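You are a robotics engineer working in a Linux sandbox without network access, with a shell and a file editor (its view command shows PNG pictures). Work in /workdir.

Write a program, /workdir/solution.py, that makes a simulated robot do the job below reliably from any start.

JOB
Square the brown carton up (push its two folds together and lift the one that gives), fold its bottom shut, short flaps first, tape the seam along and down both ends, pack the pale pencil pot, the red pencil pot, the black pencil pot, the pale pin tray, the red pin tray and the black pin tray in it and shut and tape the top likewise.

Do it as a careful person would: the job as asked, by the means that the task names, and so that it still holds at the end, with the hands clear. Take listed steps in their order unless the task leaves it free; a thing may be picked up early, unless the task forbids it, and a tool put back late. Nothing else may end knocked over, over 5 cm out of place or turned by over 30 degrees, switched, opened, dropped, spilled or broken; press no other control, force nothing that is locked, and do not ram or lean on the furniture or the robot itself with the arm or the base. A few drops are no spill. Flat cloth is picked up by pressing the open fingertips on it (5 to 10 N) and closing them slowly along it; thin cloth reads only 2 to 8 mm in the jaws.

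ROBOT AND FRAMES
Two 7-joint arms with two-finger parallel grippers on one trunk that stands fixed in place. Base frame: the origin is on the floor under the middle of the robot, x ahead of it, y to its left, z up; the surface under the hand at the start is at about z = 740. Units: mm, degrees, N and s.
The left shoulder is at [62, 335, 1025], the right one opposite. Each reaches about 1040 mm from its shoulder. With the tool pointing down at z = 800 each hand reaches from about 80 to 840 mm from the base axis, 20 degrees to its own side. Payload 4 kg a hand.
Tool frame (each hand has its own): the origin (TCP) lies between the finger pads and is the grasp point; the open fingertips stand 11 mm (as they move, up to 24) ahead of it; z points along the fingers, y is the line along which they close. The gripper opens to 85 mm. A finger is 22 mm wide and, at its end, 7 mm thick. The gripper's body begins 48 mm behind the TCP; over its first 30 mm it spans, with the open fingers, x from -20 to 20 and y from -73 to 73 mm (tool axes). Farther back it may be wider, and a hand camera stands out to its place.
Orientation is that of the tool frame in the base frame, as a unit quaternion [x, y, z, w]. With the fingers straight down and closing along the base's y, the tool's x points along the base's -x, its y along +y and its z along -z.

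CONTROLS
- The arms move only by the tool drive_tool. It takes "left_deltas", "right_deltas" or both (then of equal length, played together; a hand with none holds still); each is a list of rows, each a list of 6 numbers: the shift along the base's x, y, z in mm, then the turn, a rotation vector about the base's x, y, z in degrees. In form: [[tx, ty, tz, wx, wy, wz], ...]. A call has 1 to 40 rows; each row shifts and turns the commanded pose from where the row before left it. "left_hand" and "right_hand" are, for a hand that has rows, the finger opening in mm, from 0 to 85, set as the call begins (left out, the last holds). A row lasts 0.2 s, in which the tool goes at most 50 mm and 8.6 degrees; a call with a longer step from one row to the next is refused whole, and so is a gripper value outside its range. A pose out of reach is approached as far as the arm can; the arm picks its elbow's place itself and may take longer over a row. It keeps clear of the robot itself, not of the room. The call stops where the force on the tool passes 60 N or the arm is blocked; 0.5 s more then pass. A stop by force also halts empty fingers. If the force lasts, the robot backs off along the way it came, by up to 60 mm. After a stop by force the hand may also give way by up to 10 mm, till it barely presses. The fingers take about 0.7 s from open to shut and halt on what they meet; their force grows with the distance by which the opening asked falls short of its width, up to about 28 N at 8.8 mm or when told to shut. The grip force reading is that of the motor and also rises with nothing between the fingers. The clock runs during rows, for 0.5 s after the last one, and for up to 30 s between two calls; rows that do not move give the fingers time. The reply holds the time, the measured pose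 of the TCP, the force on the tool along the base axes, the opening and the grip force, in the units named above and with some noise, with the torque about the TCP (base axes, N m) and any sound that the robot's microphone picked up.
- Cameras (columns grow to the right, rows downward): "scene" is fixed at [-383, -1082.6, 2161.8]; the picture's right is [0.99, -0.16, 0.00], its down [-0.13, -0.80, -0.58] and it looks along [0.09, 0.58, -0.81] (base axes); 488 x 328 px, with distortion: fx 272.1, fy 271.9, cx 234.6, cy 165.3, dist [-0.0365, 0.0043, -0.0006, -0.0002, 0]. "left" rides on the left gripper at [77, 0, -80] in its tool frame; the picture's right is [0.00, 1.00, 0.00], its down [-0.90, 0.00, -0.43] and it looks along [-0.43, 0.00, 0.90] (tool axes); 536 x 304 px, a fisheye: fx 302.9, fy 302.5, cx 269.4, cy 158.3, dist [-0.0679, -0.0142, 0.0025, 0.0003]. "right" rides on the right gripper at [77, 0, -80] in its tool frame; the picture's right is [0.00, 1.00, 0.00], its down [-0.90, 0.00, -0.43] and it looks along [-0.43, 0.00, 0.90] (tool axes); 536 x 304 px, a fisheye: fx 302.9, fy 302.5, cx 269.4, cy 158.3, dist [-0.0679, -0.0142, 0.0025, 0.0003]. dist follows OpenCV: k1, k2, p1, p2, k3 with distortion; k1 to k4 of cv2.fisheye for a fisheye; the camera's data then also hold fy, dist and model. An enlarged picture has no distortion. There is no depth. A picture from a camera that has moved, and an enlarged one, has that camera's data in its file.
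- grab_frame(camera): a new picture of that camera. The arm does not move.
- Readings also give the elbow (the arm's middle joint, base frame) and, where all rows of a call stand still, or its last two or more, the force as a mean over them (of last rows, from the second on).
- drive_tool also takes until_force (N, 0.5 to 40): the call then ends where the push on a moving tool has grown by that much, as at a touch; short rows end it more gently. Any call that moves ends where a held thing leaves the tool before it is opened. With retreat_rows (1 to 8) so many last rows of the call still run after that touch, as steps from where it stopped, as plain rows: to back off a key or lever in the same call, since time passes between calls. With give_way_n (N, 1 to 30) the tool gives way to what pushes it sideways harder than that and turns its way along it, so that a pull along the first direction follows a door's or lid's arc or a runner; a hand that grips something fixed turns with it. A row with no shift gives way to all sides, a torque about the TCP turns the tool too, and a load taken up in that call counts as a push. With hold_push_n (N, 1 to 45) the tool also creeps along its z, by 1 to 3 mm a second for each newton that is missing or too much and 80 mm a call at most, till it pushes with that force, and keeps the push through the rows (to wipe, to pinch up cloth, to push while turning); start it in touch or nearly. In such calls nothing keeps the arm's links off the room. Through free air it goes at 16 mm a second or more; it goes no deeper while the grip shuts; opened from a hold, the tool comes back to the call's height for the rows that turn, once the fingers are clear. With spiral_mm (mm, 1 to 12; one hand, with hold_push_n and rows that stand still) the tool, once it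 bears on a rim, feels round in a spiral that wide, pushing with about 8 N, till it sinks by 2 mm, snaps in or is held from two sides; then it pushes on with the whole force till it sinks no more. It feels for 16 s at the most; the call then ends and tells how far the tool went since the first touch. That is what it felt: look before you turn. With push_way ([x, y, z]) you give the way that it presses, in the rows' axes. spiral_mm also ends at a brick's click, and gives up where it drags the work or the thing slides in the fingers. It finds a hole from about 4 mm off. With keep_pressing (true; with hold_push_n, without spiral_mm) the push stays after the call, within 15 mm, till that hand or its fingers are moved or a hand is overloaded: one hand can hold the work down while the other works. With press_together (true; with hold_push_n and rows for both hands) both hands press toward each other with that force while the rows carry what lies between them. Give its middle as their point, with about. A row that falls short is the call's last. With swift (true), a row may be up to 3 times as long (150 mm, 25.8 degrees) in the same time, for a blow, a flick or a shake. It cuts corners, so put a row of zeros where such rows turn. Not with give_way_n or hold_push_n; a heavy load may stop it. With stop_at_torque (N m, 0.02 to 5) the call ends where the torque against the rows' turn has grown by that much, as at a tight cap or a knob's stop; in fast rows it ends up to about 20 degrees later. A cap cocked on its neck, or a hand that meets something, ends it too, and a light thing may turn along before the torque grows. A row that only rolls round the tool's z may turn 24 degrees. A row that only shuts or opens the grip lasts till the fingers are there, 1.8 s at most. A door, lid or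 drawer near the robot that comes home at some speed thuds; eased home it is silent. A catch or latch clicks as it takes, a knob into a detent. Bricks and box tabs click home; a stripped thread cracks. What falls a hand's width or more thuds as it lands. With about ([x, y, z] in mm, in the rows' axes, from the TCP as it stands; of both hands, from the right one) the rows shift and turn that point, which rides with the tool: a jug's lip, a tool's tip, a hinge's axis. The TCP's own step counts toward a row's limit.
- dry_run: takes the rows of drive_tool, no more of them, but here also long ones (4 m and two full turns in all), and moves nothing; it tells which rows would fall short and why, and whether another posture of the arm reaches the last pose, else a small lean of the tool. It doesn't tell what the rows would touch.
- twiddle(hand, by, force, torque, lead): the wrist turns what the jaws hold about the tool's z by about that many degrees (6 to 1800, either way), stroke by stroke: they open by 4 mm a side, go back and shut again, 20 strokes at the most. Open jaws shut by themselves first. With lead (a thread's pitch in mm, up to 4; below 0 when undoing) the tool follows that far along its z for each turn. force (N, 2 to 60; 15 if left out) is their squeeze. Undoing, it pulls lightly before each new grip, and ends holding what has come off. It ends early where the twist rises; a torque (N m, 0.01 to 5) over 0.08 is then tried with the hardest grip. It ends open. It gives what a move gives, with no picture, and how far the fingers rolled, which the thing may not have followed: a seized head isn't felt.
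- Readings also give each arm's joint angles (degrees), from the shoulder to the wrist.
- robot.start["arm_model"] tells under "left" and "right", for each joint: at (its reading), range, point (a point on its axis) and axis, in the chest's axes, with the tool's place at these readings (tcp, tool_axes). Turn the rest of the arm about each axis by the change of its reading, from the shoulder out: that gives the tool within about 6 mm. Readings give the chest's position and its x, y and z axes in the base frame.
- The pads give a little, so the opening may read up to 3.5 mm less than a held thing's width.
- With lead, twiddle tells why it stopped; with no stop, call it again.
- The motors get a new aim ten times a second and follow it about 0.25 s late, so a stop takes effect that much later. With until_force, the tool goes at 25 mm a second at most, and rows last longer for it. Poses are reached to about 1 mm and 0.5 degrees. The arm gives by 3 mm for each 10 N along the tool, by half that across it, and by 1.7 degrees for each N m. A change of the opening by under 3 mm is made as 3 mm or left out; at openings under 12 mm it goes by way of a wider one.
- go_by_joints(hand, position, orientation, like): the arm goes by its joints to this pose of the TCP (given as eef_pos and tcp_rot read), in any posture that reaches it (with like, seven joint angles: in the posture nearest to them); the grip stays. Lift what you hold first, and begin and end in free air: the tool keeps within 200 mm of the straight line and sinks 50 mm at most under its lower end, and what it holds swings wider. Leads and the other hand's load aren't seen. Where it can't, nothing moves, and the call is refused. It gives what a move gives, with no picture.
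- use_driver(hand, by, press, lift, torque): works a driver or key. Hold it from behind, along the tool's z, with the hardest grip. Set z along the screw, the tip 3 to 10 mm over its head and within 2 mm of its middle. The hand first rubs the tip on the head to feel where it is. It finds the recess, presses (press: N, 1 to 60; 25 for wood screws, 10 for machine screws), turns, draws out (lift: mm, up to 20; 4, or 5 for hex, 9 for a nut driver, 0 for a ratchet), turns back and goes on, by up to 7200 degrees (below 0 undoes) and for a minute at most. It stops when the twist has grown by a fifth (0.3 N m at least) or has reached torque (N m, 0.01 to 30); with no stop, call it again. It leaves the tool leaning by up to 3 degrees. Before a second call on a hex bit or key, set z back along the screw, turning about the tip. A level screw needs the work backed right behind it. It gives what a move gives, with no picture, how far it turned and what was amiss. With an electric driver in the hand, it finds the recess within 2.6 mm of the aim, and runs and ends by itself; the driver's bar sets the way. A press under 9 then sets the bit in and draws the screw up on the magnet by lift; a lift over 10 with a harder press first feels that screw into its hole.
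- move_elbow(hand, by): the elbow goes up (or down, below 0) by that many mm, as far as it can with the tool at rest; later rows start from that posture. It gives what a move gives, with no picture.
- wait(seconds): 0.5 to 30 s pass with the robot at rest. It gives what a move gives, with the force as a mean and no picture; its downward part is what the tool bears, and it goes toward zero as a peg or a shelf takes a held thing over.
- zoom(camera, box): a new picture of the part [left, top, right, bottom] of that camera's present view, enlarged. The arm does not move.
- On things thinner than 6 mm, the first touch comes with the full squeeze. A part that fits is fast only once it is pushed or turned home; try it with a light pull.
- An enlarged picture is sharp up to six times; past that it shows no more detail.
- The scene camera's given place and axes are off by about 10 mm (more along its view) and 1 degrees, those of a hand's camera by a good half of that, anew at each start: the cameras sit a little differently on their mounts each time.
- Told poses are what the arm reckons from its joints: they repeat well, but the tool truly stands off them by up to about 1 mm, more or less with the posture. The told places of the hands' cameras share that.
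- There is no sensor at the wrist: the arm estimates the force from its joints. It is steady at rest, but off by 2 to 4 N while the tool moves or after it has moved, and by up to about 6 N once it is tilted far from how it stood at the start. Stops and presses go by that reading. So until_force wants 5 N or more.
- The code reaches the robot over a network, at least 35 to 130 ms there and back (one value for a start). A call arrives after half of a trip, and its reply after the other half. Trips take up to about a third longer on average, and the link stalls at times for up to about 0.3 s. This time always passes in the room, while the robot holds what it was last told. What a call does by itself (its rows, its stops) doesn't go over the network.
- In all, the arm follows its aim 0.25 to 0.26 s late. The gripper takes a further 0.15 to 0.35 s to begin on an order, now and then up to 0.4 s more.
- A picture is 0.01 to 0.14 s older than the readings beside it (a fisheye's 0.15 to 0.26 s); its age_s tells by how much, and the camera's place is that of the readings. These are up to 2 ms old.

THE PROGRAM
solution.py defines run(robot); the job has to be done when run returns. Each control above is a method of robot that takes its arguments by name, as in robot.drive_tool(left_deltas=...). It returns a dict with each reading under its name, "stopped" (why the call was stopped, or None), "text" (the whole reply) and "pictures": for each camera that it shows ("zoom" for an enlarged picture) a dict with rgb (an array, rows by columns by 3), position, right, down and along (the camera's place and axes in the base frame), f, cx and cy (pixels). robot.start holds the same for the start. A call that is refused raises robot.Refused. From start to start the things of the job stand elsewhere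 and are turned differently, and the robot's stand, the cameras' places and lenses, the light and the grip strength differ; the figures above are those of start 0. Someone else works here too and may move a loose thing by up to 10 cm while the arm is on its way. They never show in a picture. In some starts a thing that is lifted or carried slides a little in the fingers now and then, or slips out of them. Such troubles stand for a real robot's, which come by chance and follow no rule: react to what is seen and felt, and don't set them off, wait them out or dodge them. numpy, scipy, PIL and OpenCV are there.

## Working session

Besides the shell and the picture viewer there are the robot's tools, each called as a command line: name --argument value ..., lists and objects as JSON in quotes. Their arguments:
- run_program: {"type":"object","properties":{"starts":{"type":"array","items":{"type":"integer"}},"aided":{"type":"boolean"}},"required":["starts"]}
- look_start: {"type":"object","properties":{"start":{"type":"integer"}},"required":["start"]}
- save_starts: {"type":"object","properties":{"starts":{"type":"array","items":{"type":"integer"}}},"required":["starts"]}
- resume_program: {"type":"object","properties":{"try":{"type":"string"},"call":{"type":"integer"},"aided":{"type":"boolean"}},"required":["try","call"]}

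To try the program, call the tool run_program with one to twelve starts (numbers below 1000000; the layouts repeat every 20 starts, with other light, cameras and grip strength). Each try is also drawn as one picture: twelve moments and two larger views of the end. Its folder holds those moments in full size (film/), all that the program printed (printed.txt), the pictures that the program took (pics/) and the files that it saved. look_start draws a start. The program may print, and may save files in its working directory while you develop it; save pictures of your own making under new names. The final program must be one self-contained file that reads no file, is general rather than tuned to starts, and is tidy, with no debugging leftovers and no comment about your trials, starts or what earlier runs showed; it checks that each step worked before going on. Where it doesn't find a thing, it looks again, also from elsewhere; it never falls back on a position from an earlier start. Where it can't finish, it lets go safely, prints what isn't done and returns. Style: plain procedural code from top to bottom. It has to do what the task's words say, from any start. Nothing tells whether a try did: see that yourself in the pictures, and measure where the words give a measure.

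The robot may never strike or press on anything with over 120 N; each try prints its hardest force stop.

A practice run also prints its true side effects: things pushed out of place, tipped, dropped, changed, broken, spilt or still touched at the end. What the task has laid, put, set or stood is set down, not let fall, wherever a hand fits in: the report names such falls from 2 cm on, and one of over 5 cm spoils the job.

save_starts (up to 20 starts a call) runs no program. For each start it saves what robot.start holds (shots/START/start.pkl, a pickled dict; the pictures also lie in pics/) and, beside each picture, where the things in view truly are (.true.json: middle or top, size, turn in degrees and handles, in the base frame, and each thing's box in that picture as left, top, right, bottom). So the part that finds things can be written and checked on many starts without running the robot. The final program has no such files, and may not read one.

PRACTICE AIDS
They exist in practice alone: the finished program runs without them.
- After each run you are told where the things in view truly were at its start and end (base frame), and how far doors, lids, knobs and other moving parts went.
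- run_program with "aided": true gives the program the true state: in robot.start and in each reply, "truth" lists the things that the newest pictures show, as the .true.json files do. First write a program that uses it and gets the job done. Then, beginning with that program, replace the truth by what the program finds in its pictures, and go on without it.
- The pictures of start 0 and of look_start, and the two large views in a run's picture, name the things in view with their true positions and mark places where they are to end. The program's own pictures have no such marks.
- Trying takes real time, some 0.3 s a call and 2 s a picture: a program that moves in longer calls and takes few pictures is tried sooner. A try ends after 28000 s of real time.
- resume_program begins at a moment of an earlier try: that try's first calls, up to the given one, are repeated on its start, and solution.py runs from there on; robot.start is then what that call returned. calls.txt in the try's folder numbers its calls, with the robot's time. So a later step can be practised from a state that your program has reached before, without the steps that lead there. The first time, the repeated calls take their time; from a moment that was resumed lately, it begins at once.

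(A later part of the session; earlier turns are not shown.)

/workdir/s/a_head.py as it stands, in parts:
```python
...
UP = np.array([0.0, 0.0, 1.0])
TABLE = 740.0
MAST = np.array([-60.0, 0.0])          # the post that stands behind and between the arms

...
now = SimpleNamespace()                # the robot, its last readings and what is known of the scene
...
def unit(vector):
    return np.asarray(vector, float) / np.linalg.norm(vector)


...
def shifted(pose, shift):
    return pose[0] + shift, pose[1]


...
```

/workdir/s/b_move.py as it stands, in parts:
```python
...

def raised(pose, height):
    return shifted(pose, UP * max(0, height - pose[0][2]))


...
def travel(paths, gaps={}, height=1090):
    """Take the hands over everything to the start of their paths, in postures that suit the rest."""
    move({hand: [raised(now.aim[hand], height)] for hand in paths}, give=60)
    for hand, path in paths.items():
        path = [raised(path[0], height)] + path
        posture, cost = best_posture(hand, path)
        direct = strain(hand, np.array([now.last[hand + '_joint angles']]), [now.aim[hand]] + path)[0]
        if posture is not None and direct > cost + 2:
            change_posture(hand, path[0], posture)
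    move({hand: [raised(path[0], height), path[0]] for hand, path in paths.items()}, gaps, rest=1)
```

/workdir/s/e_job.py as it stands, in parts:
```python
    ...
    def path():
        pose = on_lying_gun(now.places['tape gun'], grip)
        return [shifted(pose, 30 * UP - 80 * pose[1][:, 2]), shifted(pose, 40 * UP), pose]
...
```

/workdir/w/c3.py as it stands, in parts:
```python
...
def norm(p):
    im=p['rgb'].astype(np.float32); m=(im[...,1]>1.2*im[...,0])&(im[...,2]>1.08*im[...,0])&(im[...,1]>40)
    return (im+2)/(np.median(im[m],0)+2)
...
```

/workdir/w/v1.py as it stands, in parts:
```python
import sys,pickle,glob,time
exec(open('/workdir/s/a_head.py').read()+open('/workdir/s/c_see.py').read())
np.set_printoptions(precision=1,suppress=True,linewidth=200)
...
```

```bash
cd /workdir; cat s/d_plan.py
```

```text
# ---------------------------------------------------------------- poses of the hands at their work

def holding_at(point, rotation, offset):
    """The pose that has the tool-frame offset at the point."""
    return point - rotation @ np.array(offset, float), rotation


def touching(point, normal, rotation, gap=0, finger=0):
    """The pose with the fingertips (or finger -1 or 1 alone) against a surface."""
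    slope = np.abs(normal @ rotation)
    stand_off = 11 * slope[0] + (3.5 if finger else gap / 2 + 7) * slope[1]
    return holding_at(point + normal * stand_off, rotation, (0, finger * (gap / 2 + 3.5), tip_reach(gap)))


def view_pose(eye, target, picture_down):
    along = unit(np.subtract(target, eye))
    down = unit(picture_down - along * (picture_down @ along))
    return holding_at(np.array(eye, float), np.column_stack([np.cross(down, along), down, along]) @ CAMERA_AXES.T, CAMERA_AT)


def squaring_pose(hand, place, angle, apart=0):
    """Fingertips at a fold of the flat carton, its walls opened by angle; past square, it tips up."""
    u = heading(place[2])[0]
    foot = np.array([*place[:2], TABLE]) + u * np.interp(angle, [10, 70], [30, 110])
    squeeze, tipped = np.interp(angle, [2, 10, 25, 60], [10, 8, 3, 1]) - apart, max(0, angle - 82) * 47 / 53
    wall = angle - tipped
    if hand == 'left':
        lean, overlap = np.interp(angle, [15, 80, 100], [6, 15, 28]), 0
        point = foot - u * (220 * cos(tipped) - squeeze + 3 * sin(wall)) + UP * (2.5 + 220 * sin(tipped))
    else:
        lean, overlap = np.interp(angle, [30, 80, 135], [10, -15, 0]), np.interp(angle, [25, 60], [0, 3])
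        point = foot + u * (160 * cos(wall) - squeeze + 3 * sin(wall)) + UP * (3.1 + 160 * sin(wall))
    out = SIDE[hand] * u
    return holding_at(point, tool_axes(-UP * cos(lean) - out * sin(lean), out), (-11, 0, tip_reach(50) - overlap))


def carrying_path(hand, name, place, goal_name, goal, style):
    """A hand's path as it presses on an end wall and takes the carton to goal: sliding it if it
    is to stand as it does, else lifting it and rolling it a quarter turn away from the robot."""
    lean, roll = style
    start, end = carton_frame(name, place)[0], carton_frame(goal_name, goal)[0]
    u, v = heading(place[2])
    out, back = SIDE[hand] * u, UP * cos(roll) - v * sin(roll)
    rotation = tool_axes(-out * sin(lean) - back * cos(lean), back)
    spot = 110 * out + (25 * UP if name == 'lying carton' else 8 * UP - 25 * v * (name != goal_name))

    def pose(share, height, stand_off):
        rolled = turn(UP, share * (goal[2] - place[2])) @ turn(u, -90 * share * (name != goal_name))
        middle = np.r_[(start + share * (end - start))[:2], height]
        return holding_at(middle + rolled @ (spot + out * stand_off), rolled @ rotation, (11, 0, tip_reach(85)))
    height, landing = (end[2], end[2]) if name == goal_name else (TABLE + 235, end[2] + 15)
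    return ([pose(0, start[2], 28), pose(0, start[2], -4)] + [pose(s, height, -4) for s in np.linspace(0, 1, 7)]
            + [pose(1, landing, -4), pose(1, end[2], -4), pose(1, end[2], 28)])


def top_of(name):
    """The middle of the standing carton's top, at the height of the long flaps' hinges, and u and v."""
    middle, axes = carton_frame(name, now.places[name])
    return middle + HALF_HEIGHT * UP, axes[:, 0], axes[:, 1]


def flap_face(top, out, short, angle, reach):
    """A point of an upper flap, reach from its hinge and folded in by angle, and its outer normal."""
    hinge = top + (112 * out - 4 * UP if short else 82 * out)
    return hinge + reach * (UP * cos(angle) - out * sin(angle)), out * cos(angle) + UP * sin(angle)


def gun_grip(slant):
    """The hand's pose on the handle in the gun's frame, slanted back from the roll's axle."""
    return np.array([-50.0, -17, 2]), tool_axes([sin(slant), 0, -cos(slant)], np.array([1.0, 0, 0]))


def on_lying_gun(place, grip):
    rotation = turn(UP, place[2])
    return np.array([*place[:2], GUN_HEIGHT]) + rotation @ grip[0], rotation @ grip[1]


def on_taping_gun(roller, u, pitch, grip):
    """The hand's pose with the gun's roller at that point and its handle pitched up from -u."""
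    nose, back = u * cos(pitch) - UP * sin(pitch), u * sin(pitch) + UP * cos(pitch)
    rotation = np.column_stack([nose, back, np.cross(nose, back)])
    return roller + rotation @ (grip[0] - ROLLER), rotation @ grip[1]


def rolling_pose(point, normal, u, pitch, grip, force=8):
    """The hand's pose that presses the roller on the point; the longer the lever, the more the grip gives."""
    lever = np.linalg.norm(np.cross(on_taping_gun(0, u, pitch, grip)[0], normal))
    return on_taping_gun(point + normal * (12 - force * (0.35 + (lever / 145) ** 2)), u, pitch, grip)


def item_grip(name):
    """The hand's pose astride a wall of a pot or tray, in a frame under the thing's middle that is turned
    like the carton it will stand in, and that frame's place in the carton."""
    column = list(ITEMS).index(name) % 3
    row, toward_middle = (44, -6) if ITEMS[name] is POT else (-31, 12)
    position = np.array([(23, 23, -23)[column], toward_middle, ITEMS[name][2] - 20 + tip_reach(0)])
    floor = (8, 4, 8)[column]
    return (position, tool_axes(-UP, np.array([0, toward_middle, 0]))), np.array([(-64, -4, 64)[column], row, floor])


def packing_path(name, place, quarter):
    """From above a pot or tray, gripped by one of its walls, to its place in the carton."""
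    grip, slot = item_grip(name)
    carton = now.places['upright carton']
    at_table, in_carton = turn(UP, place[2] + 90 * quarter), turn(UP, carton[2])
    pick = np.array([*place[:2], TABLE]) + at_table @ grip[0], at_table @ grip[1]
    put = np.array([*carton[:2], TABLE]) + in_carton @ (slot + grip[0]), in_carton @ grip[1]
    lift = (2 * HALF_HEIGHT + FLAP + 25) * UP
    clear_of_leaflet = shifted(pick, lift - [max(0, pick[0][0] - put[0][0] - 60), 0, 0])
    return [shifted(pick, 100 * UP), pick, shifted(pick, lift), clear_of_leaflet, shifted(put, lift), put]


# ---------------------------------------------------------------- choosing places and grips

def skin(solids):
    """Points spread over the solids' surfaces."""
    points = []
    for solid in solids:
        if len(solid) == 8:
            edges = solid[[4, 2, 1]] - solid[0]
            grid = block(*[np.linspace(0, 1, min(9, int(np.linalg.norm(edge) / 22) + 2)) for edge in edges])
            solid = solid[0] + grid[(grid % 1 == 0).any(1)] @ edges
        points.append(solid)
    return np.vstack(points)


def hand_skin(poses, gap):
    points = skin(hand_blocks(gap))
    return np.vstack([points @ rotation.T + position for position, rotation in poses])


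def obstacles(places):
    """The bounding planes of each solid of these things."""
    return [np.unique(ConvexHull(solid).equations.round(3), axis=0)
            for name, place in places.items() for solid in shape(name, place)]


def others(*names):
    return {name: place for name, place in now.places.items() if name not in names}


def clearance(points, planes):
    return min((points @ plane[:, :3].T + plane[:, 3]).max(1).min() for plane in planes)


def crowding(points, planes, room):
    """A cost that is 0 with room to spare and 16 at a touch."""
    return (4 * max(0, 1 - clearance(points, planes) / room)) ** 2


def overhang(points):
    """How far the points reach past the table's edge."""
    return (points[:, :2] @ now.table_edges[:, :2].T + now.table_edges[:, 2]).max()


def cheapest(options, preference, *costs):
    """The option with the least sum of its preference and costs, and that sum. Cheap costs come first."""
    queue = sorted((preference(option), 0, i) for i, option in enumerate(options))
    while queue[0][1] < len(costs):
        total, counted, i = queue.pop(0)
        insort(queue, (total + costs[counted](options[i]), counted + 1, i))
    return options[queue[0][2]], queue[0][0]


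def between(first, second, count=5):
    return np.linspace(first, second, count)


def parking_place():
    """Where the gun is easy to take up and out of the carton's way, as near its own place as may be."""
    gun, carton = now.places['tape gun'], now.places['flat carton']
    planes = obstacles(others('tape gun'))
    at_fold = hand_skin([squaring_pose('right', carton, 2, 45)], 50)
    start_room = min(15, clearance(skin(shape('tape gun', gun)), planes))

    def in_the_way(place):
        body = skin(shape('tape gun', place))
        return ((max(0, body[:, 1].max() + 480) / 25) ** 2 + (max(0, overhang(body) + 15) / 4) ** 2
                + crowding(at_fold, obstacles({'tape gun': place}), 10) + crowding(body, planes, 25))

    def sliding(place):
        room = clearance(skin([s for p in between(gun, place) for s in shape('tape gun', p)]), planes)
        return max(0, start_room - 2 - room) ** 2

    def taking(place):
        pose = on_lying_gun(place, gun_grip(50))
        return best_posture('right', [shifted(pose, 320 * UP), pose])[1] / 2
    options = [gun + shift for shift in product(range(-40, 161, 40), range(0, -201, -40), range(0, 46, 15))]
    return cheapest(options, lambda p: (p != gun).any() * (1.5 + np.linalg.norm((p - gun) / [150, 150, 60])),
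                    in_the_way, sliding, taking)[0]


def squaring_place():
    """The nearest place for the flat carton where the fingers get at both folds."""
    carton, planes = now.places['flat carton'], obstacles(others('flat carton'))
    start_room = min(10, clearance(skin(shape('flat carton', carton)), planes))

    def paths(place):
        return {hand: [squaring_pose(hand, place, 2, 16)] + [squaring_pose(hand, place, a) for a in (40, 82, 135)]
                for hand in HANDS}

    def sliding(place):
        room = clearance(skin([s for p in between(carton, place) for s in shape('flat carton', p)]), planes)
        return max(0, start_room - 2 - room) ** 2 + (max(0, overhang(skin(shape('flat carton', place))) - 25) / 5) ** 2
    options = [carton + shift for shift in product(range(-60, 61, 15), range(-90, 91, 15), (-10, 0, 10))]
    return cheapest(options, lambda p: (p != carton).any() * (2 + np.linalg.norm((p - carton) / [40, 40, 10])),
                    lambda p: crowding(hand_skin(sum(paths(p).values(), []), 50), planes, 6), sliding,
                    lambda p: sum(best_posture(hand, path)[1] for hand, path in paths(p).items()) / 4)[0]


def carrying_style(hand, name, place, goal_name, goal, planes):
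    """How the hand best leans and rolls to take the carton to goal, and the cost of that."""
    def path(style):
        return carrying_path(hand, name, place, goal_name, goal, style)
    return cheapest(list(product((58, 48), (25, 40, 55, 70, 85))), lambda style: (58 - style[0]) / 10,
                    lambda style: crowding(hand_skin(path(style)[:2] + path(style)[-2:], 85), planes, 12),
                    lambda style: best_posture(hand, path(style)[1::3] + path(style)[-1:])[1] / 2)


def carton_at(x, y, yaw, upper=(0, 0, 0, 0), lower=(0, 0, 0, 0)):
    return np.array([x, y, yaw, 0, *upper, *lower], float)


def resting_place(goal):
    """Where the carton lies on its side on its way to standing upright at goal."""
    return carton_at(*goal[:2] + 35 * heading(goal[2])[1][:2], goal[2], lower=goal[8:])


def taping_reach(place):
    """The cost of taping there: at the left end the right wrist lies far across, near the mast and the left arm."""
    u, v = heading(place[2])
    wrist = place[:2] - (460 * u + 190 * v)[:2]
    return ((max(0, 110 - wrist[0]) / 25) ** 2 + (max(0, wrist[1] - 80) / 45) ** 2
            + ((place[0] - 450) / 110) ** 2 + ((place[1] + 300) / 150) ** 2 + ((place[2] + 73) / 20) ** 2)


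def packing_reach(place):
    """The cost of packing there: one arm or the other has to reach both a thing and the carton from above."""
    def stretch(hand, point):
        return (max(0, np.linalg.norm(point[:2] - [60, -330 * SIDE[hand]]) - 610) / 15) ** 2
    ends = {hand: place[:2] - SIDE[hand] * 45 * heading(place[2])[0][:2] for hand in HANDS}
    return taping_reach(place) / 10 + max(min(stretch(hand, now.places[name]) + stretch(hand, ends[hand]) for hand in HANDS)
                                          for name in ITEMS if name in now.places)


def work_place(name, goal_name, reach):
    """Where to stand the carton: free all round, within reach, and where the hands can take it."""
    place, things = now.places[name], others(name)
    planes, leaflet = obstacles(things), obstacles({'leaflet': things['leaflet']})
    gun_home = obstacles({'tape gun': now.gun_home})
    gun_hand = hand_skin([on_lying_gun(now.gun_home, gun_grip(0))], 45)
    by_way_of_side = (name, goal_name) == ('inverted carton', 'upright carton')

    def footing(goal):
        body = skin(shape(goal_name, goal))
        above = skin([block((-190, 190), (-170, 170), (75, 200))]) @ turn(UP, goal[2]).T + carton_frame(goal_name, goal)[0]
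        cost = reach(goal) + crowding(body, planes, 50 if by_way_of_side else 25) + crowding(above, leaflet, 15)
        if by_way_of_side:
            cost += crowding(skin(shape('lying carton', resting_place(goal))), planes, 15)
        if name == goal_name:
            cost += crowding(body, gun_home, 10) + crowding(gun_hand, obstacles({goal_name: goal}), 8)
        return cost + max(0, overhang(body) + 20) ** 2

    def carrying(goal):
        stops = [(name, place)] + [('lying carton', resting_place(goal))] * by_way_of_side + [(goal_name, goal)]
        return sum(carrying_style(hand, *first, *second, planes)[1]
                   for first, second in zip(stops, stops[1:]) for hand in HANDS) / 2
    lower = (90 if goal_name == 'upright carton' else 0,) * 4
    options = [carton_at(*p, lower=lower) for p in product(range(340, 601, 20), range(-420, -59, 20), (-90, -80, -70, -60))]
    options = sorted(sorted(options, key=reach)[:600], key=footing)
    return cheapest([goal for yaw in (-90, -80, -70, -60) for goal in [o for o in options if o[2] == yaw][:3]],
                    footing, carrying)[0]


def packing_choice(name):
    """The hand, and the wall to grip, that do best for a pot or tray."""
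    place, planes = now.places[name], obstacles(others(name))
    options = list(product(HANDS, range(4) if ITEMS[name] is POT else (1, 3)))
    return cheapest(options, lambda option: 0,
                    lambda option: crowding(hand_skin(packing_path(name, place, option[1])[:3], 24), planes, 8),
                    lambda option: best_posture(option[0], packing_path(name, place, option[1]))[1])[0]
```

```bash
cd /workdir; cat s/e_job.py; cat s/dev.py; cat w/mk.py; cat w/tr.sh
```

```text
# ---------------------------------------------------------------- looking

def shoot(hand):
    picture = now.robot.grab_frame(camera=hand)['pictures'][hand]
    return read_picture(hand, picture, [(pose_of(h), gap_of(h)) for h in HANDS])


def shoot_from(views):
    """A shot from each of the hands' poses."""
    travel({hand: poses for hand, poses in views.items()}, {hand: 85 for hand in views})
    shots = []
    for poses in zip(*views.values()):
        move({hand: [pose] for hand, pose in zip(views, poses)}, rest=1, give=40)
        shots += [shoot(hand) for hand in views]
    return shots


def survey():
    """Find the table and all the things on it, and calibrate the cameras on them."""
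    views = {}
    for hand, middle in (('left', 120), ('right', -380)):
        out = -SIDE[hand]
        views[hand] = [view_pose((x, middle + out * y, z), (to_x, middle + out * to_y, TABLE), -heading(-out * roll)[0])
                       for x, y, z, to_x, to_y, roll in ((420, -60, 1170, 480, 40, 70), (470, 0, 1340, 490, 0, 0),
                                                         (440, 60, 1170, 480, -80, -80), (460, 0, 1170, 420, -70, 0))]
    shots = shoot_from(views)
    regions = {'flat carton': ((470, -260, -90), 280, 45), 'tape gun': ((480, -550, 0), 280, 75),
               'leaflet': ((740, -240, -90), 280, 36)}
    regions.update({name: ((480, 140, 0), 400, 45 if size is POT else 90) for name, size in ITEMS.items()})
    now.places = {name: search(name, shots, np.array(region[0], float), *region[1:])[0] for name, region in regions.items()}
    calibrate(shots)
    found = {name: locate(name, shots, *region, trusted=False) for name, region in regions.items()}
    now.places = {name: place for name, (place, sure) in found.items()}
    calibrate(shots)
    now.table_edges = table_edges(shots)
    for name, (place, sure) in found.items():
        if sure < (0.4 if name == 'leaflet' else SURE):
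            look_at(name, HANDS if name in ('flat carton', 'leaflet') else ['left' if place[1] > -200 else 'right'])
    now.gun_home = now.places['tape gun']


def views_of(place, hands, offsets):
    """Each hand's view of a place from its own side; offsets are outward, away from the robot, and up."""
    u, v = heading(place[2] if len(place) > 3 else -90)
    middle = np.array([*place[:2], TABLE + 60])
    return {hand: [view_pose(middle + SIDE[hand] * out * u + away * v + up * UP, middle - 25 * v, -v)
                   for out, away, up in offsets] for hand in hands}


def look_at(name, hands=HANDS, from_here=False):
    """Find a thing afresh, from further places if need be. Returns how far it was from where it was thought to be."""
    expected = now.places[name]
    rounds = [[(210, -30, 400)], [(170, -90, 520), (260, 40, 460)]]
    for offsets in [None] * from_here + rounds:
        shots = shoot_from(views_of(expected, hands, offsets)) if offsets else [shoot(hand) for hand in hands]
        place, sure = locate(name, shots, expected, 250 if offsets is rounds[-1] else 130,
                             180 if name == 'tape gun' and offsets else 90 if name in ITEMS else 45)
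        report(name, place, sure, shots)
        if sure >= SURE:
            now.places[name] = place
            moved = np.linalg.norm((place - expected)[:3] * [1, 1, 2])
            return moved if offsets is None or not from_here else np.inf
    raise Failed(f'the {name} is not to be found')


def come_near(name, plan, gap):
    """Bring the hands to the start of the paths that plan gives, till the thing is seen to be still in place."""
    for _ in range(4):
        paths = plan()
        travel(paths, {hand: gap for hand in paths}, 1020 if name in ITEMS else 1090)
        if look_at(name, list(paths), from_here=True) < 12:
            return
    raise Failed(f'the {name} does not stay in one place')


def become(name, goal_name, place):
    """The carton has been given a new attitude: see that it has it."""
    del now.places[name]
    now.places[goal_name] = place
    look_at(goal_name)


# ---------------------------------------------------------------- the tape gun

def grip_gun(slant):
    grip = gun_grip(slant)

    def path():
        pose = on_lying_gun(now.places['tape gun'], grip)
        return [shifted(pose, 30 * UP - 80 * pose[1][:, 2]), shifted(pose, 40 * UP), pose]
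    come_near('tape gun', lambda: {'right': path()}, 45)
    move({'right': path()[1:]}, step=15, rest=1)
    set_fingers('right', 0)
    if not 16 < gap_of('right') < 27:
        raise Failed("the fingers missed the tape gun's handle")
    now.held, now.grip = 'tape gun', grip


def release_gun(place):
    now.held, now.places['tape gun'] = None, place
    set_fingers('right', 45)
    move({'right': [shifted(now.aim['right'], 70 * UP)]}, step=20)


def slide_gun(goal):
    """Slide the gun along the table, if it is not there yet."""
    for _ in range(3):
        if np.linalg.norm((now.places['tape gun'] - goal) * [1, 1, 3]) < 15:
            return
        grip_gun(0)
        move({'right': [on_lying_gun(place, now.grip) for place in between(now.places['tape gun'], goal)]}, step=12, swing=4, rest=1)
        release_gun(goal)
        look_at('tape gun', ['right'], from_here=True)
    raise Failed('the tape gun does not go where it should')


def check_grip():
    """See how the gun sits in the fingers, by the red hub of its roll."""
    (position, rotation), shot = pose_of('right'), shoot('right')

    def grip_at(change):
        return now.grip[0] + change[:3], spin(change[3:]) @ now.grip[1]

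    def hub(change):
        grip = grip_at(change)
        return [position + (drum(*HUB[:2], 37.5, HUB[2:]) - grip[0]) @ grip[1] @ rotation.T]
    change, sure = fit(hub, np.zeros(6), np.array([10, 1, 8, 1.5, 10, 1.5]), [shot], (16, 9, 4, 2),
                       lambda shot: np.minimum(0.42 - shot.yellow, shot.warm - 0.9))
    report('grip', change, sure, [shot], hub(change))
    if sure < 0.5 or gap_of('right') < 16:
        raise Failed('the tape gun has turned in the fingers')
    now.grip = grip_at(change)


def put_gun_down():
    place = now.places['tape gun']
    travel({'right': [shifted(on_lying_gun(place, now.grip), rise * UP) for rise in (110, 0)]}, height=1200)
    check_grip()
    pose = on_lying_gun(place, now.grip)
    move({'right': [shifted(pose, 15 * UP)]}, step=20)
    move({'right': [shifted(pose, -UP)]}, step=4, rest=1)
    release_gun(place)
    look_at('tape gun', ['right'], from_here=True)


# ---------------------------------------------------------------- squaring and turning the carton

def drag_flat_carton(goal):
    """Slide the flat carton with two fingertips pressed on its near flaps."""
    def pose(place, height):
        u, v = heading(place[2])
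        return touching(np.array([*place[:2], TABLE + height]) + 60 * u - 85 * v, UP, tool_axes(-UP, v), 85)
    come_near('flat carton', lambda: {'right': [pose(now.places['flat carton'], 200), pose(goal, 3)]}, 85)
    start = now.places['flat carton']
    move({'right': [pose(start, 25)]})
    move({'right': [pose(start, 3)] + [pose(place, 3) for place in between(start, goal)] + [pose(goal, 25)]}, step=5, swing=2)
    now.places['flat carton'] = goal
    look_at('flat carton')


def square_up():
    """Push the folds together till the walls rise, bend them well past square, and let them come back."""
    def poses(angles, apart=0, rise=0):
        return {hand: [shifted(squaring_pose(hand, now.places['flat carton'], angle, apart), rise * UP) for angle in angles]
                for hand in HANDS}

    def approach():
        for _ in range(2):
            goal = squaring_place()
            if np.array_equal(goal, now.places['flat carton']):
                break
            drag_flat_carton(goal)
        return {hand: poses([2], 16, 150)[hand] + way for hand, way in poses([2, 80, 135]).items()}
    come_near('flat carton', approach, 50)
    move(poses([2], 16, 20))
    move(poses([2], 16), step=10, rest=1)
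    move(poses([2]), step=3, give=15)
    move(poses(np.arange(4, 136, 2.5)), rest=4, give=15)
    move(poses(np.arange(132, 84, -2.5)), rest=1, give=15)
    move(poses([85], 40), step=8)
    flat = now.places['flat carton']
    lying = carton_at(*flat[:2] + 18 * heading(flat[2])[0][:2], flat[2])
    lying[3] = 12
    become('flat carton', 'lying carton', lying)


def carry(name, goal_name, goal):
    """Take the carton between both hands to goal."""
    def paths():
        ends = name, now.places[name], goal_name, goal
        return {hand: carrying_path(hand, *ends, styles[hand]) for hand in HANDS}

    def approach():
        planes = obstacles(others(name))
        styles.update({hand: carrying_style(hand, name, now.places[name], goal_name, goal, planes)[0] for hand in HANDS})
        return {hand: [shifted(path[0], 130 * UP)] + path for hand, path in paths().items()}
    styles = {}
    travel(approach(), {hand: 85 for hand in HANDS})
    for first, last, step in ((0, 1, 30), (1, 2, 6), (2, 10, 18), (10, 11, 5), (11, 12, 6)):
        move({hand: path[first:last] for hand, path in paths().items()}, step=step, swing=5, give=12)
    become(name, goal_name, goal)


def stand_bottom_up():
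    carry('lying carton', 'inverted carton', work_place('lying carton', 'inverted carton', taping_reach))


def stand_upright():
    goal = work_place('inverted carton', 'upright carton', packing_reach)
    carry('inverted carton', 'lying carton', resting_place(goal))
    carry('lying carton', 'upright carton', goal)


def slide_to_taping_place():
    name = 'upright carton'
    goal = work_place(name, name, taping_reach)
    carry(name, name, np.r_[goal[:3], now.places[name][3:]])


# ---------------------------------------------------------------- the flaps

def fold_flaps(name):
    """Fold the short flaps in and hold them, then fold the long flaps over them."""
    top, u, v = top_of(name)
    angles = dict(zip(('left', 'right', 'near', 'far'), now.places[name][4:8]))
    edge_on, leaning, upright = (tool_axes(-UP * cos(35) + u * sin(35), -u), tool_axes(-UP * cos(35) + u * sin(35), v),
                                 tool_axes(-UP, v))

    def short(hand, angle, stand_off=0):
        point, normal = flap_face(top + 36 * v, SIDE[hand] * u, True, angle,
                                  np.interp(angle, [40, 90], [64, 42 if hand == 'left' else 64]))
        point = point + normal * (1.5 + stand_off)
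        return touching(point, normal, edge_on) if hand == 'left' else touching(point, normal, upright, 85, 1)

    def long(hand, angle):
        out = SIDE[hand] * v
        point, _ = flap_face(top + (-68 if hand == 'left' else 45) * u, out, False, angle, FLAP - np.interp(angle, [0, 30, 70], [3, 2.5, 0]))
        point = point + 1.5 * abs(sin(angle)) * UP + np.interp(angle, [0, 60, 90], [3, 3, 18]) * out
        return touching(point, UP, leaning) if hand == 'left' else touching(point, UP, upright, 85)

    def fold_long(hand, start):
        over = shifted(long(hand, start), 25 * UP)
        move({hand: [raised(now.aim[hand], over[0][2]), over]}, step=25)
        move({hand: [long(hand, start)]}, step=5)
        move({hand: [long(hand, angle) for angle in np.linspace(start, 91, 18)]}, step=8, give=12)
    begin = min(angles['left'], angles['right'], 0)
    travel({hand: [shifted(short(hand, begin, 22), 70 * UP), short(hand, 95), long(hand, 0), long(hand, 91)] for hand in HANDS},
           {'left': 0, 'right': 85})
    move({hand: [short(hand, begin, 22)] for hand in HANDS}, step=25)
    move({hand: [short(hand, angle) for angle in np.linspace(begin - 5, 95, 16)] for hand in HANDS}, step=8, give=12)
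    fold_long('left', angles['near'])
    fold_long('right', angles['far'])
    move({hand: [shifted(now.aim[hand], 90 * UP)] for hand in HANDS}, step=12)
    now.places[name][4:8] = 88, 88, 50, 50
    look_at(name)


def spread_long_flaps():
    """Bend both long flaps outward, so that a hand gets down between them."""
    name = 'upright carton'
    top, u, v = top_of(name)

    def inside(hand, angle):
        point, normal = flap_face(top, SIDE[hand] * v, False, angle, 66)
        return touching(point - 1.5 * normal, -normal, tool_axes(-UP * cos(30) - SIDE[hand] * u * sin(30), -v))
    travel({hand: [shifted(inside(hand, 22), 70 * UP), inside(hand, -65)] for hand in HANDS}, {hand: 0 for hand in HANDS})
    move({hand: [inside(hand, 22)] for hand in HANDS}, step=15)
    move({hand: [inside(hand, angle) for angle in np.linspace(15, -65, 14)] for hand in HANDS}, step=8, rest=2, give=12)
    move({hand: [inside(hand, -30), inside(hand, 0), shifted(inside(hand, 0), 60 * UP)] for hand in HANDS}, step=12)
    now.places[name][6:8] = -20
    look_at(name)


# ---------------------------------------------------------------- taping

def tape_seam(name):
    """One strip: up the right end, along the seam and down the left end, where it is torn off."""
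    top, u, v = top_of(name)

    def on_wall(end, height, pitch, force=8):
        return rolling_pose(top + end * 111.5 * u + height * UP, end * u, u, pitch, now.grip, force)

    def on_top(along, pitch, force=8):
        return rolling_pose(top + along * u + 1.5 * UP, UP, u, pitch, now.grip, force)

    def on_edge(end, angle, pitch):
        normal = end * u * cos(angle) + UP * sin(angle)
        return rolling_pose(top + end * 107.5 * u - 2.5 * UP + 4 * normal, normal, u, pitch, now.grip)

    def roll(poses):
        now.heard = ''
        move({'right': poses}, step=5, swing=4, give=20)
        report('roll', None, 'rip' in now.heard, [])

    grip_gun(50)
    move({'right': [shifted(now.aim['right'], 60 * UP)]}, step=10)
    travel({'right': [shifted(on_wall(1, 0, 115), 70 * u + 40 * UP), on_wall(1, -55, 122), on_top(0, 118), on_top(0, 40),
                      on_wall(-1, 0, 26), on_wall(-1, -55, 26)]}, height=1200)
    check_grip()
    straddle = touching(top - 60 * u + 1.5 * UP, UP, tool_axes(-UP * cos(35) + u * sin(35), UP), 85)
    steady = touching(top - 60 * u + 62 * v + 1.5 * UP, UP, tool_axes(0.9 * u - 0.55 * v - UP, v))
    travel({'left': [shifted(straddle, 90 * UP), straddle, shifted(straddle, 40 * UP), shifted(steady, 40 * UP), steady]}, {'left': 85})
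    move({'left': [shifted(straddle, -17 * UP)]}, step=7, give=25)
    move({'right': [shifted(on_wall(1, -55, 122), 35 * u)]}, step=25)
    move({'right': [on_wall(1, -55, 122)]}, step=4, rest=1, give=20)
    roll([on_wall(1, -4, 122)] + [on_edge(1, angle, 120) for angle in range(0, 91, 15)] + [on_top(105, 118), on_top(0, 118)])
    move({'left': [shifted(straddle, 40 * UP)]}, step=10)
    move({'left': [shifted(steady, 40 * UP), shifted(steady, 8 * UP)]}, {'left': 0}, step=20)
    move({'left': [shifted(steady, -17 * UP)]}, step=4, give=25)
    move({'right': [on_top(0, pitch, 3) for pitch in np.linspace(118, 40, 12)]}, give=20)
    command('move_elbow', hand='right', by=200)
    check_grip()
    roll([on_top(0, 40), on_top(-105, 34)])
    command('move_elbow', hand='right', by=200)
    roll([on_edge(-1, angle, 26 + angle / 12) for angle in range(90, -1, -15)])
    roll([on_wall(-1, -4, 26), on_wall(-1, -55, 26)])
    now.heard = ''
    move({'right': [shifted(now.aim['right'], -95 * u + 20 * UP)]}, step=8, give=20)
    report('snap', None, 'snap' in now.heard, [])
    move({'left': [shifted(steady, 40 * UP)]}, step=10)
    move({'left': [shifted(steady, 200 * UP + [0, 150, 0])]})
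    move({'right': [shifted(now.aim['right'], 110 * UP), shifted(on_top(0, 60), 90 * UP)]})
    put_gun_down()
    now.places[name][4:8] = 90
    look_at(name)


# ---------------------------------------------------------------- packing

def pack(name):
    choice = []

    def approach():
        choice[:] = packing_choice(name)
        return {choice[0]: packing_path(name, now.places[name], choice[1])}
    come_near(name, approach, 24)
    hand, path = choice[0], packing_path(name, now.places[name], choice[1])
    move({hand: [shifted(path[1], 35 * UP)]})
    move({hand: path[1:2]}, step=10, rest=1)
    set_fingers(hand, 0)
    if not 2 < gap_of(hand) < 9:
        raise Failed(f'the fingers missed the {name}')
    now.held = name
    move({hand: path[2:5]}, step=30, rest=1)
    move({hand: [shifted(path[5], 15 * UP)]}, step=15)
    move({hand: path[5:]}, step=4, rest=1)
    report('put', None, gap_of(hand), [])
    now.held = None
    del now.places[name]
    set_fingers(hand, 15)
    move({hand: [shifted(path[5], 25 * UP)]}, step=8)
    move({hand: path[4:5]}, step=25)
    look_at('upright carton')


# ---------------------------------------------------------------- the job

def begin(robot):
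    now.robot, now.last, now.held, now.heard = robot, robot.start, None, ''
    now.aim = {hand: pose_of(hand) for hand in HANDS}
    now.mount = {hand: np.zeros(6) for hand in HANDS}
    now.table_colour = {}
    read_arms(robot.start)


STEPS = [('find the things', survey),
         ('make room for the carton', lambda: slide_gun(parking_place())),
         ('square the carton up', square_up),
         ('stand it bottom up', stand_bottom_up),
         ('fold its bottom shut', lambda: fold_flaps('inverted carton')),
         ('tape its bottom', lambda: tape_seam('inverted carton')),
         ('stand it upright', stand_upright),
         ('open its top', spread_long_flaps),
         *[(f'pack the {name}', lambda name=name: pack(name)) for name in ITEMS],
         ('bring it within reach of the tape gun', slide_to_taping_place),
         ('fold its top shut', lambda: fold_flaps('upright carton')),
         ('tape its top', lambda: tape_seam('upright carton')),
         ('put the tape gun back', lambda: slide_gun(now.gun_home))]


import pickle, base64, traceback, time as _time, zlib
np.set_printoptions(precision=1, suppress=True, linewidth=200)
def log(s): open('log.txt', 'a').write(s + '\n')
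def truths():
    return {t['name'].replace('brown carton ', '').replace('brown carton', 'carton'): t for t in getattr(now, 'truth', [])}
def report(name, place, sure, shots, solids=None):
    T = truths(); s = ''
    if name in ITEMS or name == 'tape gun':
        t = T.get('red tape gun' if name == 'tape gun' else name)
        if t: per = 90 if 'pot' in name else 360 if 'gun' in name else 180; s = 'err %s' % np.r_[place[:2] - t['centre'][:2], (place[2] - t['yaw'] + per / 2) % per - per / 2]
    elif name in SQUARED:
        ws = [np.array(T[w]['centre']) for w in ('left wall', 'right wall') if w in T]
        if len(ws) == 2: s = 'err %s' % (carton_frame(name, place)[0] - (ws[0] + ws[1]) / 2)
        s += ' ' + ' '.join(f"{n.replace(' flap','').replace('bottom','B').replace('top','T').replace(' wall','W').replace(' ','')[0]}{n.split()[1][0]}={v['now']:.0f}" for n, v in sorted(T.items(), key=lambda e: e[0].split()[1:2]) if 'now' in v and n not in ('back wall', 'right wall'))
    elif name == 'grip' and 'red tape gun' in T:
        t = T['red tape gun']; p, R = pose_of('right'); g = now.grip[0] + place[:3], spin(place[3:]) @ now.grip[1]; Rg = R @ g[1].T; pg = p - Rg @ g[0]
        s = 'true centre %s handle %s' % (Rg.T @ (t['centre'] - pg), Rg.T @ (t['handles'][0] - pg) - [-93.4, -17, 0])
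    elif place is None: s = 'F %s %s' % (force_on('left'), force_on('right'))
    log('  %.0f %s %s %.2f %s' % (now.last['time'], name, '' if place is None else place.round().astype(int) if len(place) > 6 else place, sure, s))
    if shots:
        now.count += 1; ims = []
        for shot in shots:
            im = np.ascontiguousarray(shot.picture['rgb'][:, :, ::-1]); so = solids or shape(name, place)
            w, n = outline(so, shot)
            for q in project(shot, w @ np.vstack(so)): cv2.circle(im, tuple(q.round().astype(int).tolist()), 0, (0, 255, 255), -1)
            ims.append(im)
        cv2.imwrite('v%03d_%s.png' % (now.count, name.replace(' ', '_')), np.hstack(ims))
        pickle.dump((name, place, [(s.hand, s.picture, s.hands) for s in shots], now.mount, now.table_colour, now.truth), open('v%03d.pkl' % now.count, 'wb'))
def shoot(hand):
    r = now.robot.grab_frame(camera=hand)
    if now.truth_time != now.last['time']: now.truth, now.truth_time = [], now.last['time']
    now.truth = now.truth + r.get('truth', [])
    hands = [(pose_of(h), gap_of(h)) for h in HANDS]
    shot = read_picture(hand, r['pictures'][hand], hands); shot.hands = hands
    return shot
KEEP = ('mount', 'table_colour', 'places', 'table_edges', 'gun_home', 'held', 'grip')
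def run(robot):
    begin(robot); now.scene = SNAP and robot.grab_frame(camera="scene")["pictures"]["scene"]; now.count = 0; now.truth = []; now.truth_time = -1
    if STATE: now.__dict__.update(pickle.loads(zlib.decompress(base64.b64decode(STATE))))
    for i, (what, step) in list(enumerate(STEPS))[FIRST:LAST]:
        t0 = _time.process_time(); log('%d %s t %.1f' % (i, what, now.last['time']))
        try: step()
        except Exception:
            tb = traceback.extract_tb(_sys.exc_info()[2]); print(' > '.join('%s:%d' % (f.name, f.lineno) for f in tb[1:]), repr(_sys.exc_info()[1]), [l for l in now.last['text'].split('\n') if 'reach' in l or 'heard' in l]); return
        open('state%02d.txt' % (i + 1), 'w').write('%s\n%s' % (now.last['time'], base64.b64encode(zlib.compress(pickle.dumps({k: getattr(now, k) for k in KEEP if hasattr(now, k)}))).decode()))
import sys as _sys
JOINTS = True
_command = command
def command(control, **arguments):
    stopped = _command(control, **arguments)
    f = _sys._getframe(1)
    while f.f_code.co_name in ('move', 'set_fingers', 'roll', 'command', 'travel'): f = f.f_back
    T = {t['name'].replace('brown carton ', '').replace('brown carton', 'carton'): t for t in now.last.get('truth', [])}
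    s = '%.1f %s:%d' % (now.last['time'], f.f_code.co_name, f.f_lineno - f.f_code.co_firstlineno)
    for h in HANDS:
        if h + '_deltas' in arguments or arguments.get('hand') == h: s += ' %s%s F%s g%.0f' % (h[0].upper(), pose_of(h)[0].round().astype(int), force_on(h).round().astype(int), gap_of(h)) + (' J%s E%s' % (np.round(now.last[h + '_joint angles']).astype(int), np.round(now.last[h + '_elbow']).astype(int)) if JOINTS else '')
    s += ' |' + ' '.join(f"{n.split()[0][0]}{n.split()[1][0]}={v['now']:.0f}" for n, v in sorted(T.items(), key=lambda e: e[0].split()[1:2]) if 'now' in v and n not in ('back wall', 'right wall'))
    for n in ('carton', now.held and now.held.replace('tape gun', 'red tape gun')):
        if n in T: s += ' %s y%.0f t%.0f' % (np.round(T[n]['centre']).astype(int), T[n]['yaw'], T[n]['tilt'])
    s += ''.join(' ' + l for l in now.last['text'].split('\n') if l.startswith('heard')) + (' STOP ' + stopped[:60] if stopped else '')
    open('trace.txt', 'a').write(' '.join(s.split()) + '\n')
    if f.f_code.co_name in SNAP:
        X = next((np.r_[p[:2], 860] for n, p in now.places.items() if 'carton' in n)); p = now.scene
        d = X - p['position']; x, y, z = d @ p['right'], d @ p['down'], d @ p['along']; u, v = p['cx'] + p['f'] * x / z, p['cy'] + p['f'] * y / z; h = 260 * p['f'] / np.linalg.norm(d)
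        r = now.robot.zoom(camera='scene', box=[int(u - h), int(v - h), int(u + h), int(v + h)])
        cv2.imwrite('z%06.1f.png' % now.last['time'], r['pictures']['zoom']['rgb'][:, :, ::-1])
    return stopped
import sys,glob,re,os
# [SNAP=fn,fn] mk.py LAST            : from the start up to step LAST
# mk.py LAST RUN FIRST  : resume from the state that RUN saved before step FIRST
src=''.join(open(f'/workdir/s/{f}.py').read() for f in ('a_head','b_move','c_see','d_plan','e_job','dev'))
last=int(sys.argv[1]); state='';first=0
if len(sys.argv)>2:
    d=glob.glob(f'/workdir/runs/{sys.argv[2]}*')[0]; first=int(sys.argv[3]); t,state=open(f'{d}/state{first:02d}.txt').read().split('\n')
    print(d,'time',t); L=open(d+'/calls.txt').read().splitlines()
    print('\n'.join(l[:110] for l in L if re.search(r'\b%s\b'%re.escape(t),l[:40])))
snap=[s for s in os.environ.get('SNAP','').split(',') if s]
open('/workdir/solution.py','w').write(src+f'\nSTATE={state!r}\nFIRST={first}\nLAST={last}\nSNAP={snap!r}\n')
compile(open('/workdir/solution.py').read(),'s','exec')
#!/bin/bash
# tr.sh from to [j|f|jf]
f=$(ls -d /workdir/runs/* | tail -1); [ -n "$RUN" ] && f=$(ls -d /workdir/runs/$RUN*)
awk -v a=${1:-0} -v b=${2:-99999} '$1>=a && $1<=b' $f/trace.txt | { [[ $3 == *j* ]] && cat || sed 's/ J\[[^]]*\] E\[[^]]*\]//g'; } | { [[ $3 == *f* ]] && cat || sed -E 's/[a-z][bt]=[-0-9]+ ?//g'; } | sed 's/\[ /[/g' | cut -c1-260
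```

```bash
cd /workdir; python3 - <<'E'
import re
p='s/b_move.py'; s=open(p).read()
s=s.replace('''def raised(pose, height):
    return shifted(pose, UP * max(0, height - pose[0][2]))
''','''def raised(hand, pose, height):
    """The pose lifted to the height, and drawn toward the shoulder where the arm would not reach it there."""
    if pose[0][2] >= height:
        return pose
    pose = shifted(pose, UP * (height - pose[0][2]))
    wrist = pose[0] - WRIST * pose[1][:, 2] - SHOULDER[hand]
    level = wrist * [1, 1, 0]
    return shifted(pose, -unit(level) * max(0, np.linalg.norm(level) - np.sqrt(max(0, REACH ** 2 - wrist[2] ** 2))))
''')
s=s.replace("raised(now.aim[hand], height)","raised(hand, now.aim[hand], height)").replace("raised(path[0], height)","raised(hand, path[0], height)")
open(p,'w').write(s)
p='s/e_job.py'; s=open(p).read()
s=s.replace("raised(now.aim[hand], over[0][2])","raised(hand, now.aim[hand], over[0][2])")
open(p,'w').write(s)
p='s/a_head.py'; s=open(p).read()
s=s.replace('''MAST = np''','''SHOULDER = {'left': np.array([60.0, 332, 1025]), 'right': np.array([60.0, -332, 1025])}
WRIST, REACH = 310, 715                # the wrist's distance behind the TCP, and at most from the shoulder
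MAST = np''')
open(p,'w').write(s)
E
ls runs | tail -15; SNAP=tape_seam,put_gun_down python3 w/mk.py 18 045 5
```

```text
042_start3
043_start3
044_start3
045_start3
046_start3
047_start3
048_start3
049_start3
050_start3
051_start3
052_start3
053_start0
053_start1
053_start2
053_start6
/workdir/runs/045_start3 time 206.9
81 206.9 s drive_tool
```

resume_program --try "045_start3" --call 81 --aided true

```text
start 3: the program ran to its end; ended at 231 s after 11 calls; force stops 0; side effects: none; picture: runs/054_start3/film.png
truly, at the start (base frame, mm): brown carton middle [373.0, -155.0, 742.0], turned -90.0 degrees; pale pencil pot middle [572.0, 179.0, 775.0], turned -32.0 degrees; brown carton inside top [331.0, -155.0, 823.0], turned -90.0 degrees; red pencil pot middle [383.0, 103.0, 775.0], turned -168.0 degrees; black pencil pot middle [235.0, 185.0, 775.0], turned 3.0 degrees; pale pin tray middle [545.0, -47.0, 757.0], turned -80.0 degrees; red pin tray middle [345.0, 256.0, 757.0], turned 152.0 degrees; black pin tray middle [581.0, 64.0, 757.0], turned 144.0 degrees; leaflet middle [707.0, -235.0, 873.0], turned -90.0 degrees; brown carton front top flap middle [462.0, -155.0, 742.0], turned to 0.0 degrees (shut 90.0, open 0.0); brown carton left top flap middle [458.0, -125.0, 748.0], turned to 0.0 degrees (shut 90.0, open 0.0); brown carton back top flap middle [462.0, -315.0, 751.0], turned to 0.0 degrees (shut 90.0, open 0.0); brown carton left wall middle [373.0, -125.0, 748.0], turned to 2.0 degrees (shut 90.0, open 0.0); brown carton back wall middle [373.0, -315.0, 751.0], turned to 178.0 degrees (shut 90.0, open 0.0); brown carton left bottom flap middle [288.0, -125.0, 748.0], turned to 0.0 degrees (shut 90.0, open 0.0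); brown carton front bottom flap middle [284.0, -155.0, 742.0], turned to 0.0 degrees (shut 90.0, open 0.0)
truly, at the end (base frame, mm): brown carton middle [334.0, -324.0, 869.0], turned -84.0 degrees; pale pencil pot middle [572.0, 179.0, 775.0], turned -32.0 degrees; brown carton inside top [415.0, -316.0, 911.0], turned -84.0 degrees; red pencil pot middle [383.0, 103.0, 775.0], turned -168.0 degrees; black pencil pot middle [235.0, 185.0, 775.0], turned 3.0 degrees; pale pin tray middle [545.0, -47.0, 757.0], turned -80.0 degrees; red pin tray middle [345.0, 256.0, 757.0], turned 152.0 degrees; black pin tray middle [581.0, 64.0, 757.0], turned 144.0 degrees; brown carton front bottom flap middle [366.0, -321.0, 942.0], turned to 51.5 degrees (shut 90.0, open 0.0); brown carton left bottom flap middle [407.0, -248.0, 914.0], turned to 88.7 degrees (shut 90.0, open 0.0); brown carton back bottom flap middle [469.0, -316.0, 946.0], turned to 44.0 degrees (shut 90.0, open 0.0); brown carton left wall middle [404.0, -207.0, 869.0], turned to 87.9 degrees (shut 90.0, open 0.0); brown carton right bottom flap middle [424.0, -389.0, 914.0], turned to 88.5 degrees (shut 90.0, open 0.0); brown carton back wall middle [497.0, -313.0, 869.0], turned to 92.1 degrees (shut 90.0, open 0.0); brown carton left top flap middle [404.0, -207.0, 784.0], turned to 0.0 degrees (shut 90.0, open 0.0); brown carton right wall middle [427.0, -430.0, 869.0], turned to 87.9 degrees (shut 90.0, open 0.0)
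truly, parts that move: brown carton front top flap turns from 90 (shut) to 0 (open) degrees: 0 at the start, 0 to 0 on the way, 0 at the end; brown carton left top flap turns from 90 (shut) to 0 (open) degrees: 0 at the start, 0 to 0 on the way, 0 at the end; brown carton back top flap turns from 90 (shut) to 0 (open) degrees: 0 at the start, 0 to 0 on the way, 0 at the end; brown carton left wall turns from 90 (shut) to 0 (open) degrees: 2 at the start, 2 to 87.9 on the way, 87.9 at the end; brown carton back wall turns from 90 (shut) to 0 (open) degrees: 178 at the start, 92.1 to 178 on the way, 92.1 at the end; brown carton left bottom flap turns from 90 (shut) to 0 (open) degrees: 0 at the start, 0 to 88.7 on the way, 88.7 at the end; brown carton front bottom flap turns from 90 (shut) to 0 (open) degrees: 0 at the start, 0 to 51.5 on the way, 51.5 at the end; brown carton right bottom flap turns from 90 (shut) to 0 (open) degrees: 88.5 at the start, 88.5 to 88.5 on the way, 88.5 at the end
<lambda>:1214 > tape_seam:1140 > travel:289 > move:245 Failed('stopped in row 9 (right hand): the held thing left the tool; the commanded pose is now the measured one') []
```

```bash
cd /workdir; w/tr.sh 0 9999 j; cat runs/054_start3/log.txt; tail -5 runs/054_start3/calls.txt | cut -c1-300
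```

```text
207.8 come_near:4 R[391 -507 1107] F[0 -2 -2] g85 J[-43 12 18 93 -38 92 69] E[125 -397 1435] |lw=88 [334 -324 869] y-84 t90
219.0 change_posture:3 R[285 -646 1090] F[1 0 -1] g85 J[-81 11 12 108 129 -82 -59] E[67 -411 1438] |lw=88 [334 -324 869] y-84 t90
221.3 come_near:4 R[285 -645 852] F[2 -1 -3] g45 J[-86 39 8 124 113 -60 -18] E[74 -596 1350] |lw=88 [334 -324 869] y-84 t90
224.0 grip_gun:7 R[347 -635 771] F[1 0 0] g45 J[-80 52 1 124 96 -51 -6] E[111 -657 1285] |lw=88 [334 -324 869] y-84 t90
226.6 grip_gun:8 R[347 -634 772] F[2 -2 -1] g22 J[-80 52 1 124 95 -51 -6] E[111 -656 1286] |lw=88 [334 -324 869] y-84 t90
228.6 tape_seam:20 R[347 -634 831] F[1 -2 -8] g22 J[-79 42 2 125 102 -53 -16] E[106 -607 1338] |lw=88 [334 -324 869] y-84 t90 [392 -607 828] y11 t0
231.0 tape_seam:21 R[347 -634 1163] F[2 -1 -4] g0 J[-73 7 9 98 129 -83 -77] E[69 -379 1443] |lw=88 [334 -324 869] y-84 t90 STOP stopped in row 9 (right hand): the held thing left the tool;
5 tape its bottom t 206.9
  221 tape gun [ 392.6 -608.5   10.8] 0.91 err [ 0.6 -0.5  0.8]
88 226.6 s drive_tool
89 228.6 s drive_tool
90 228.7 s zoom
91 231.0 s drive_tool
92 231.1 s zoom
```

View /workdir/runs/054_start3/film.png

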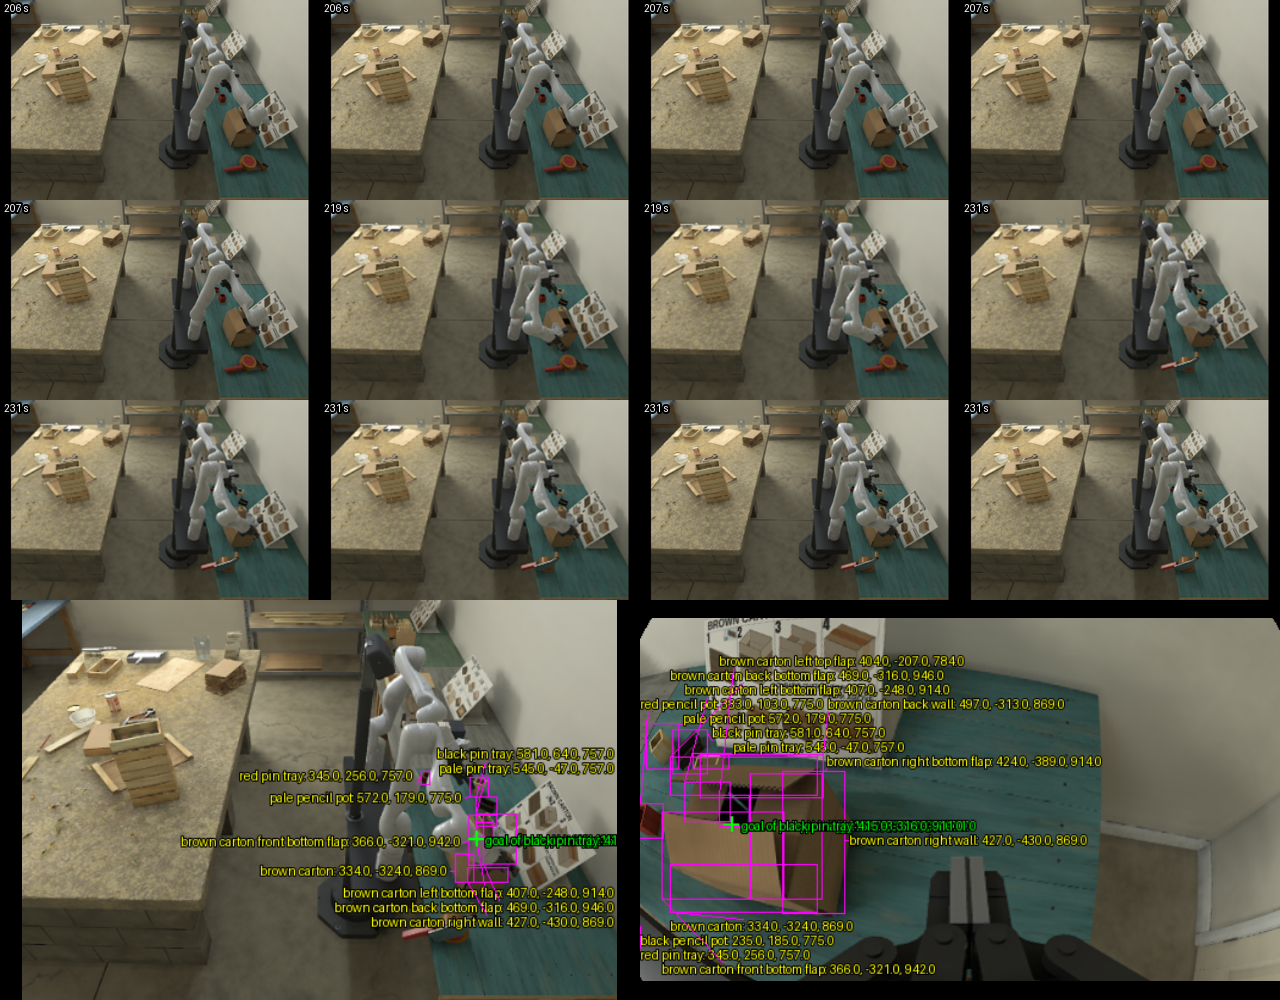

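```bash
cd /workdir; python3 w/mk.py 18
```

```text
(no output)
```

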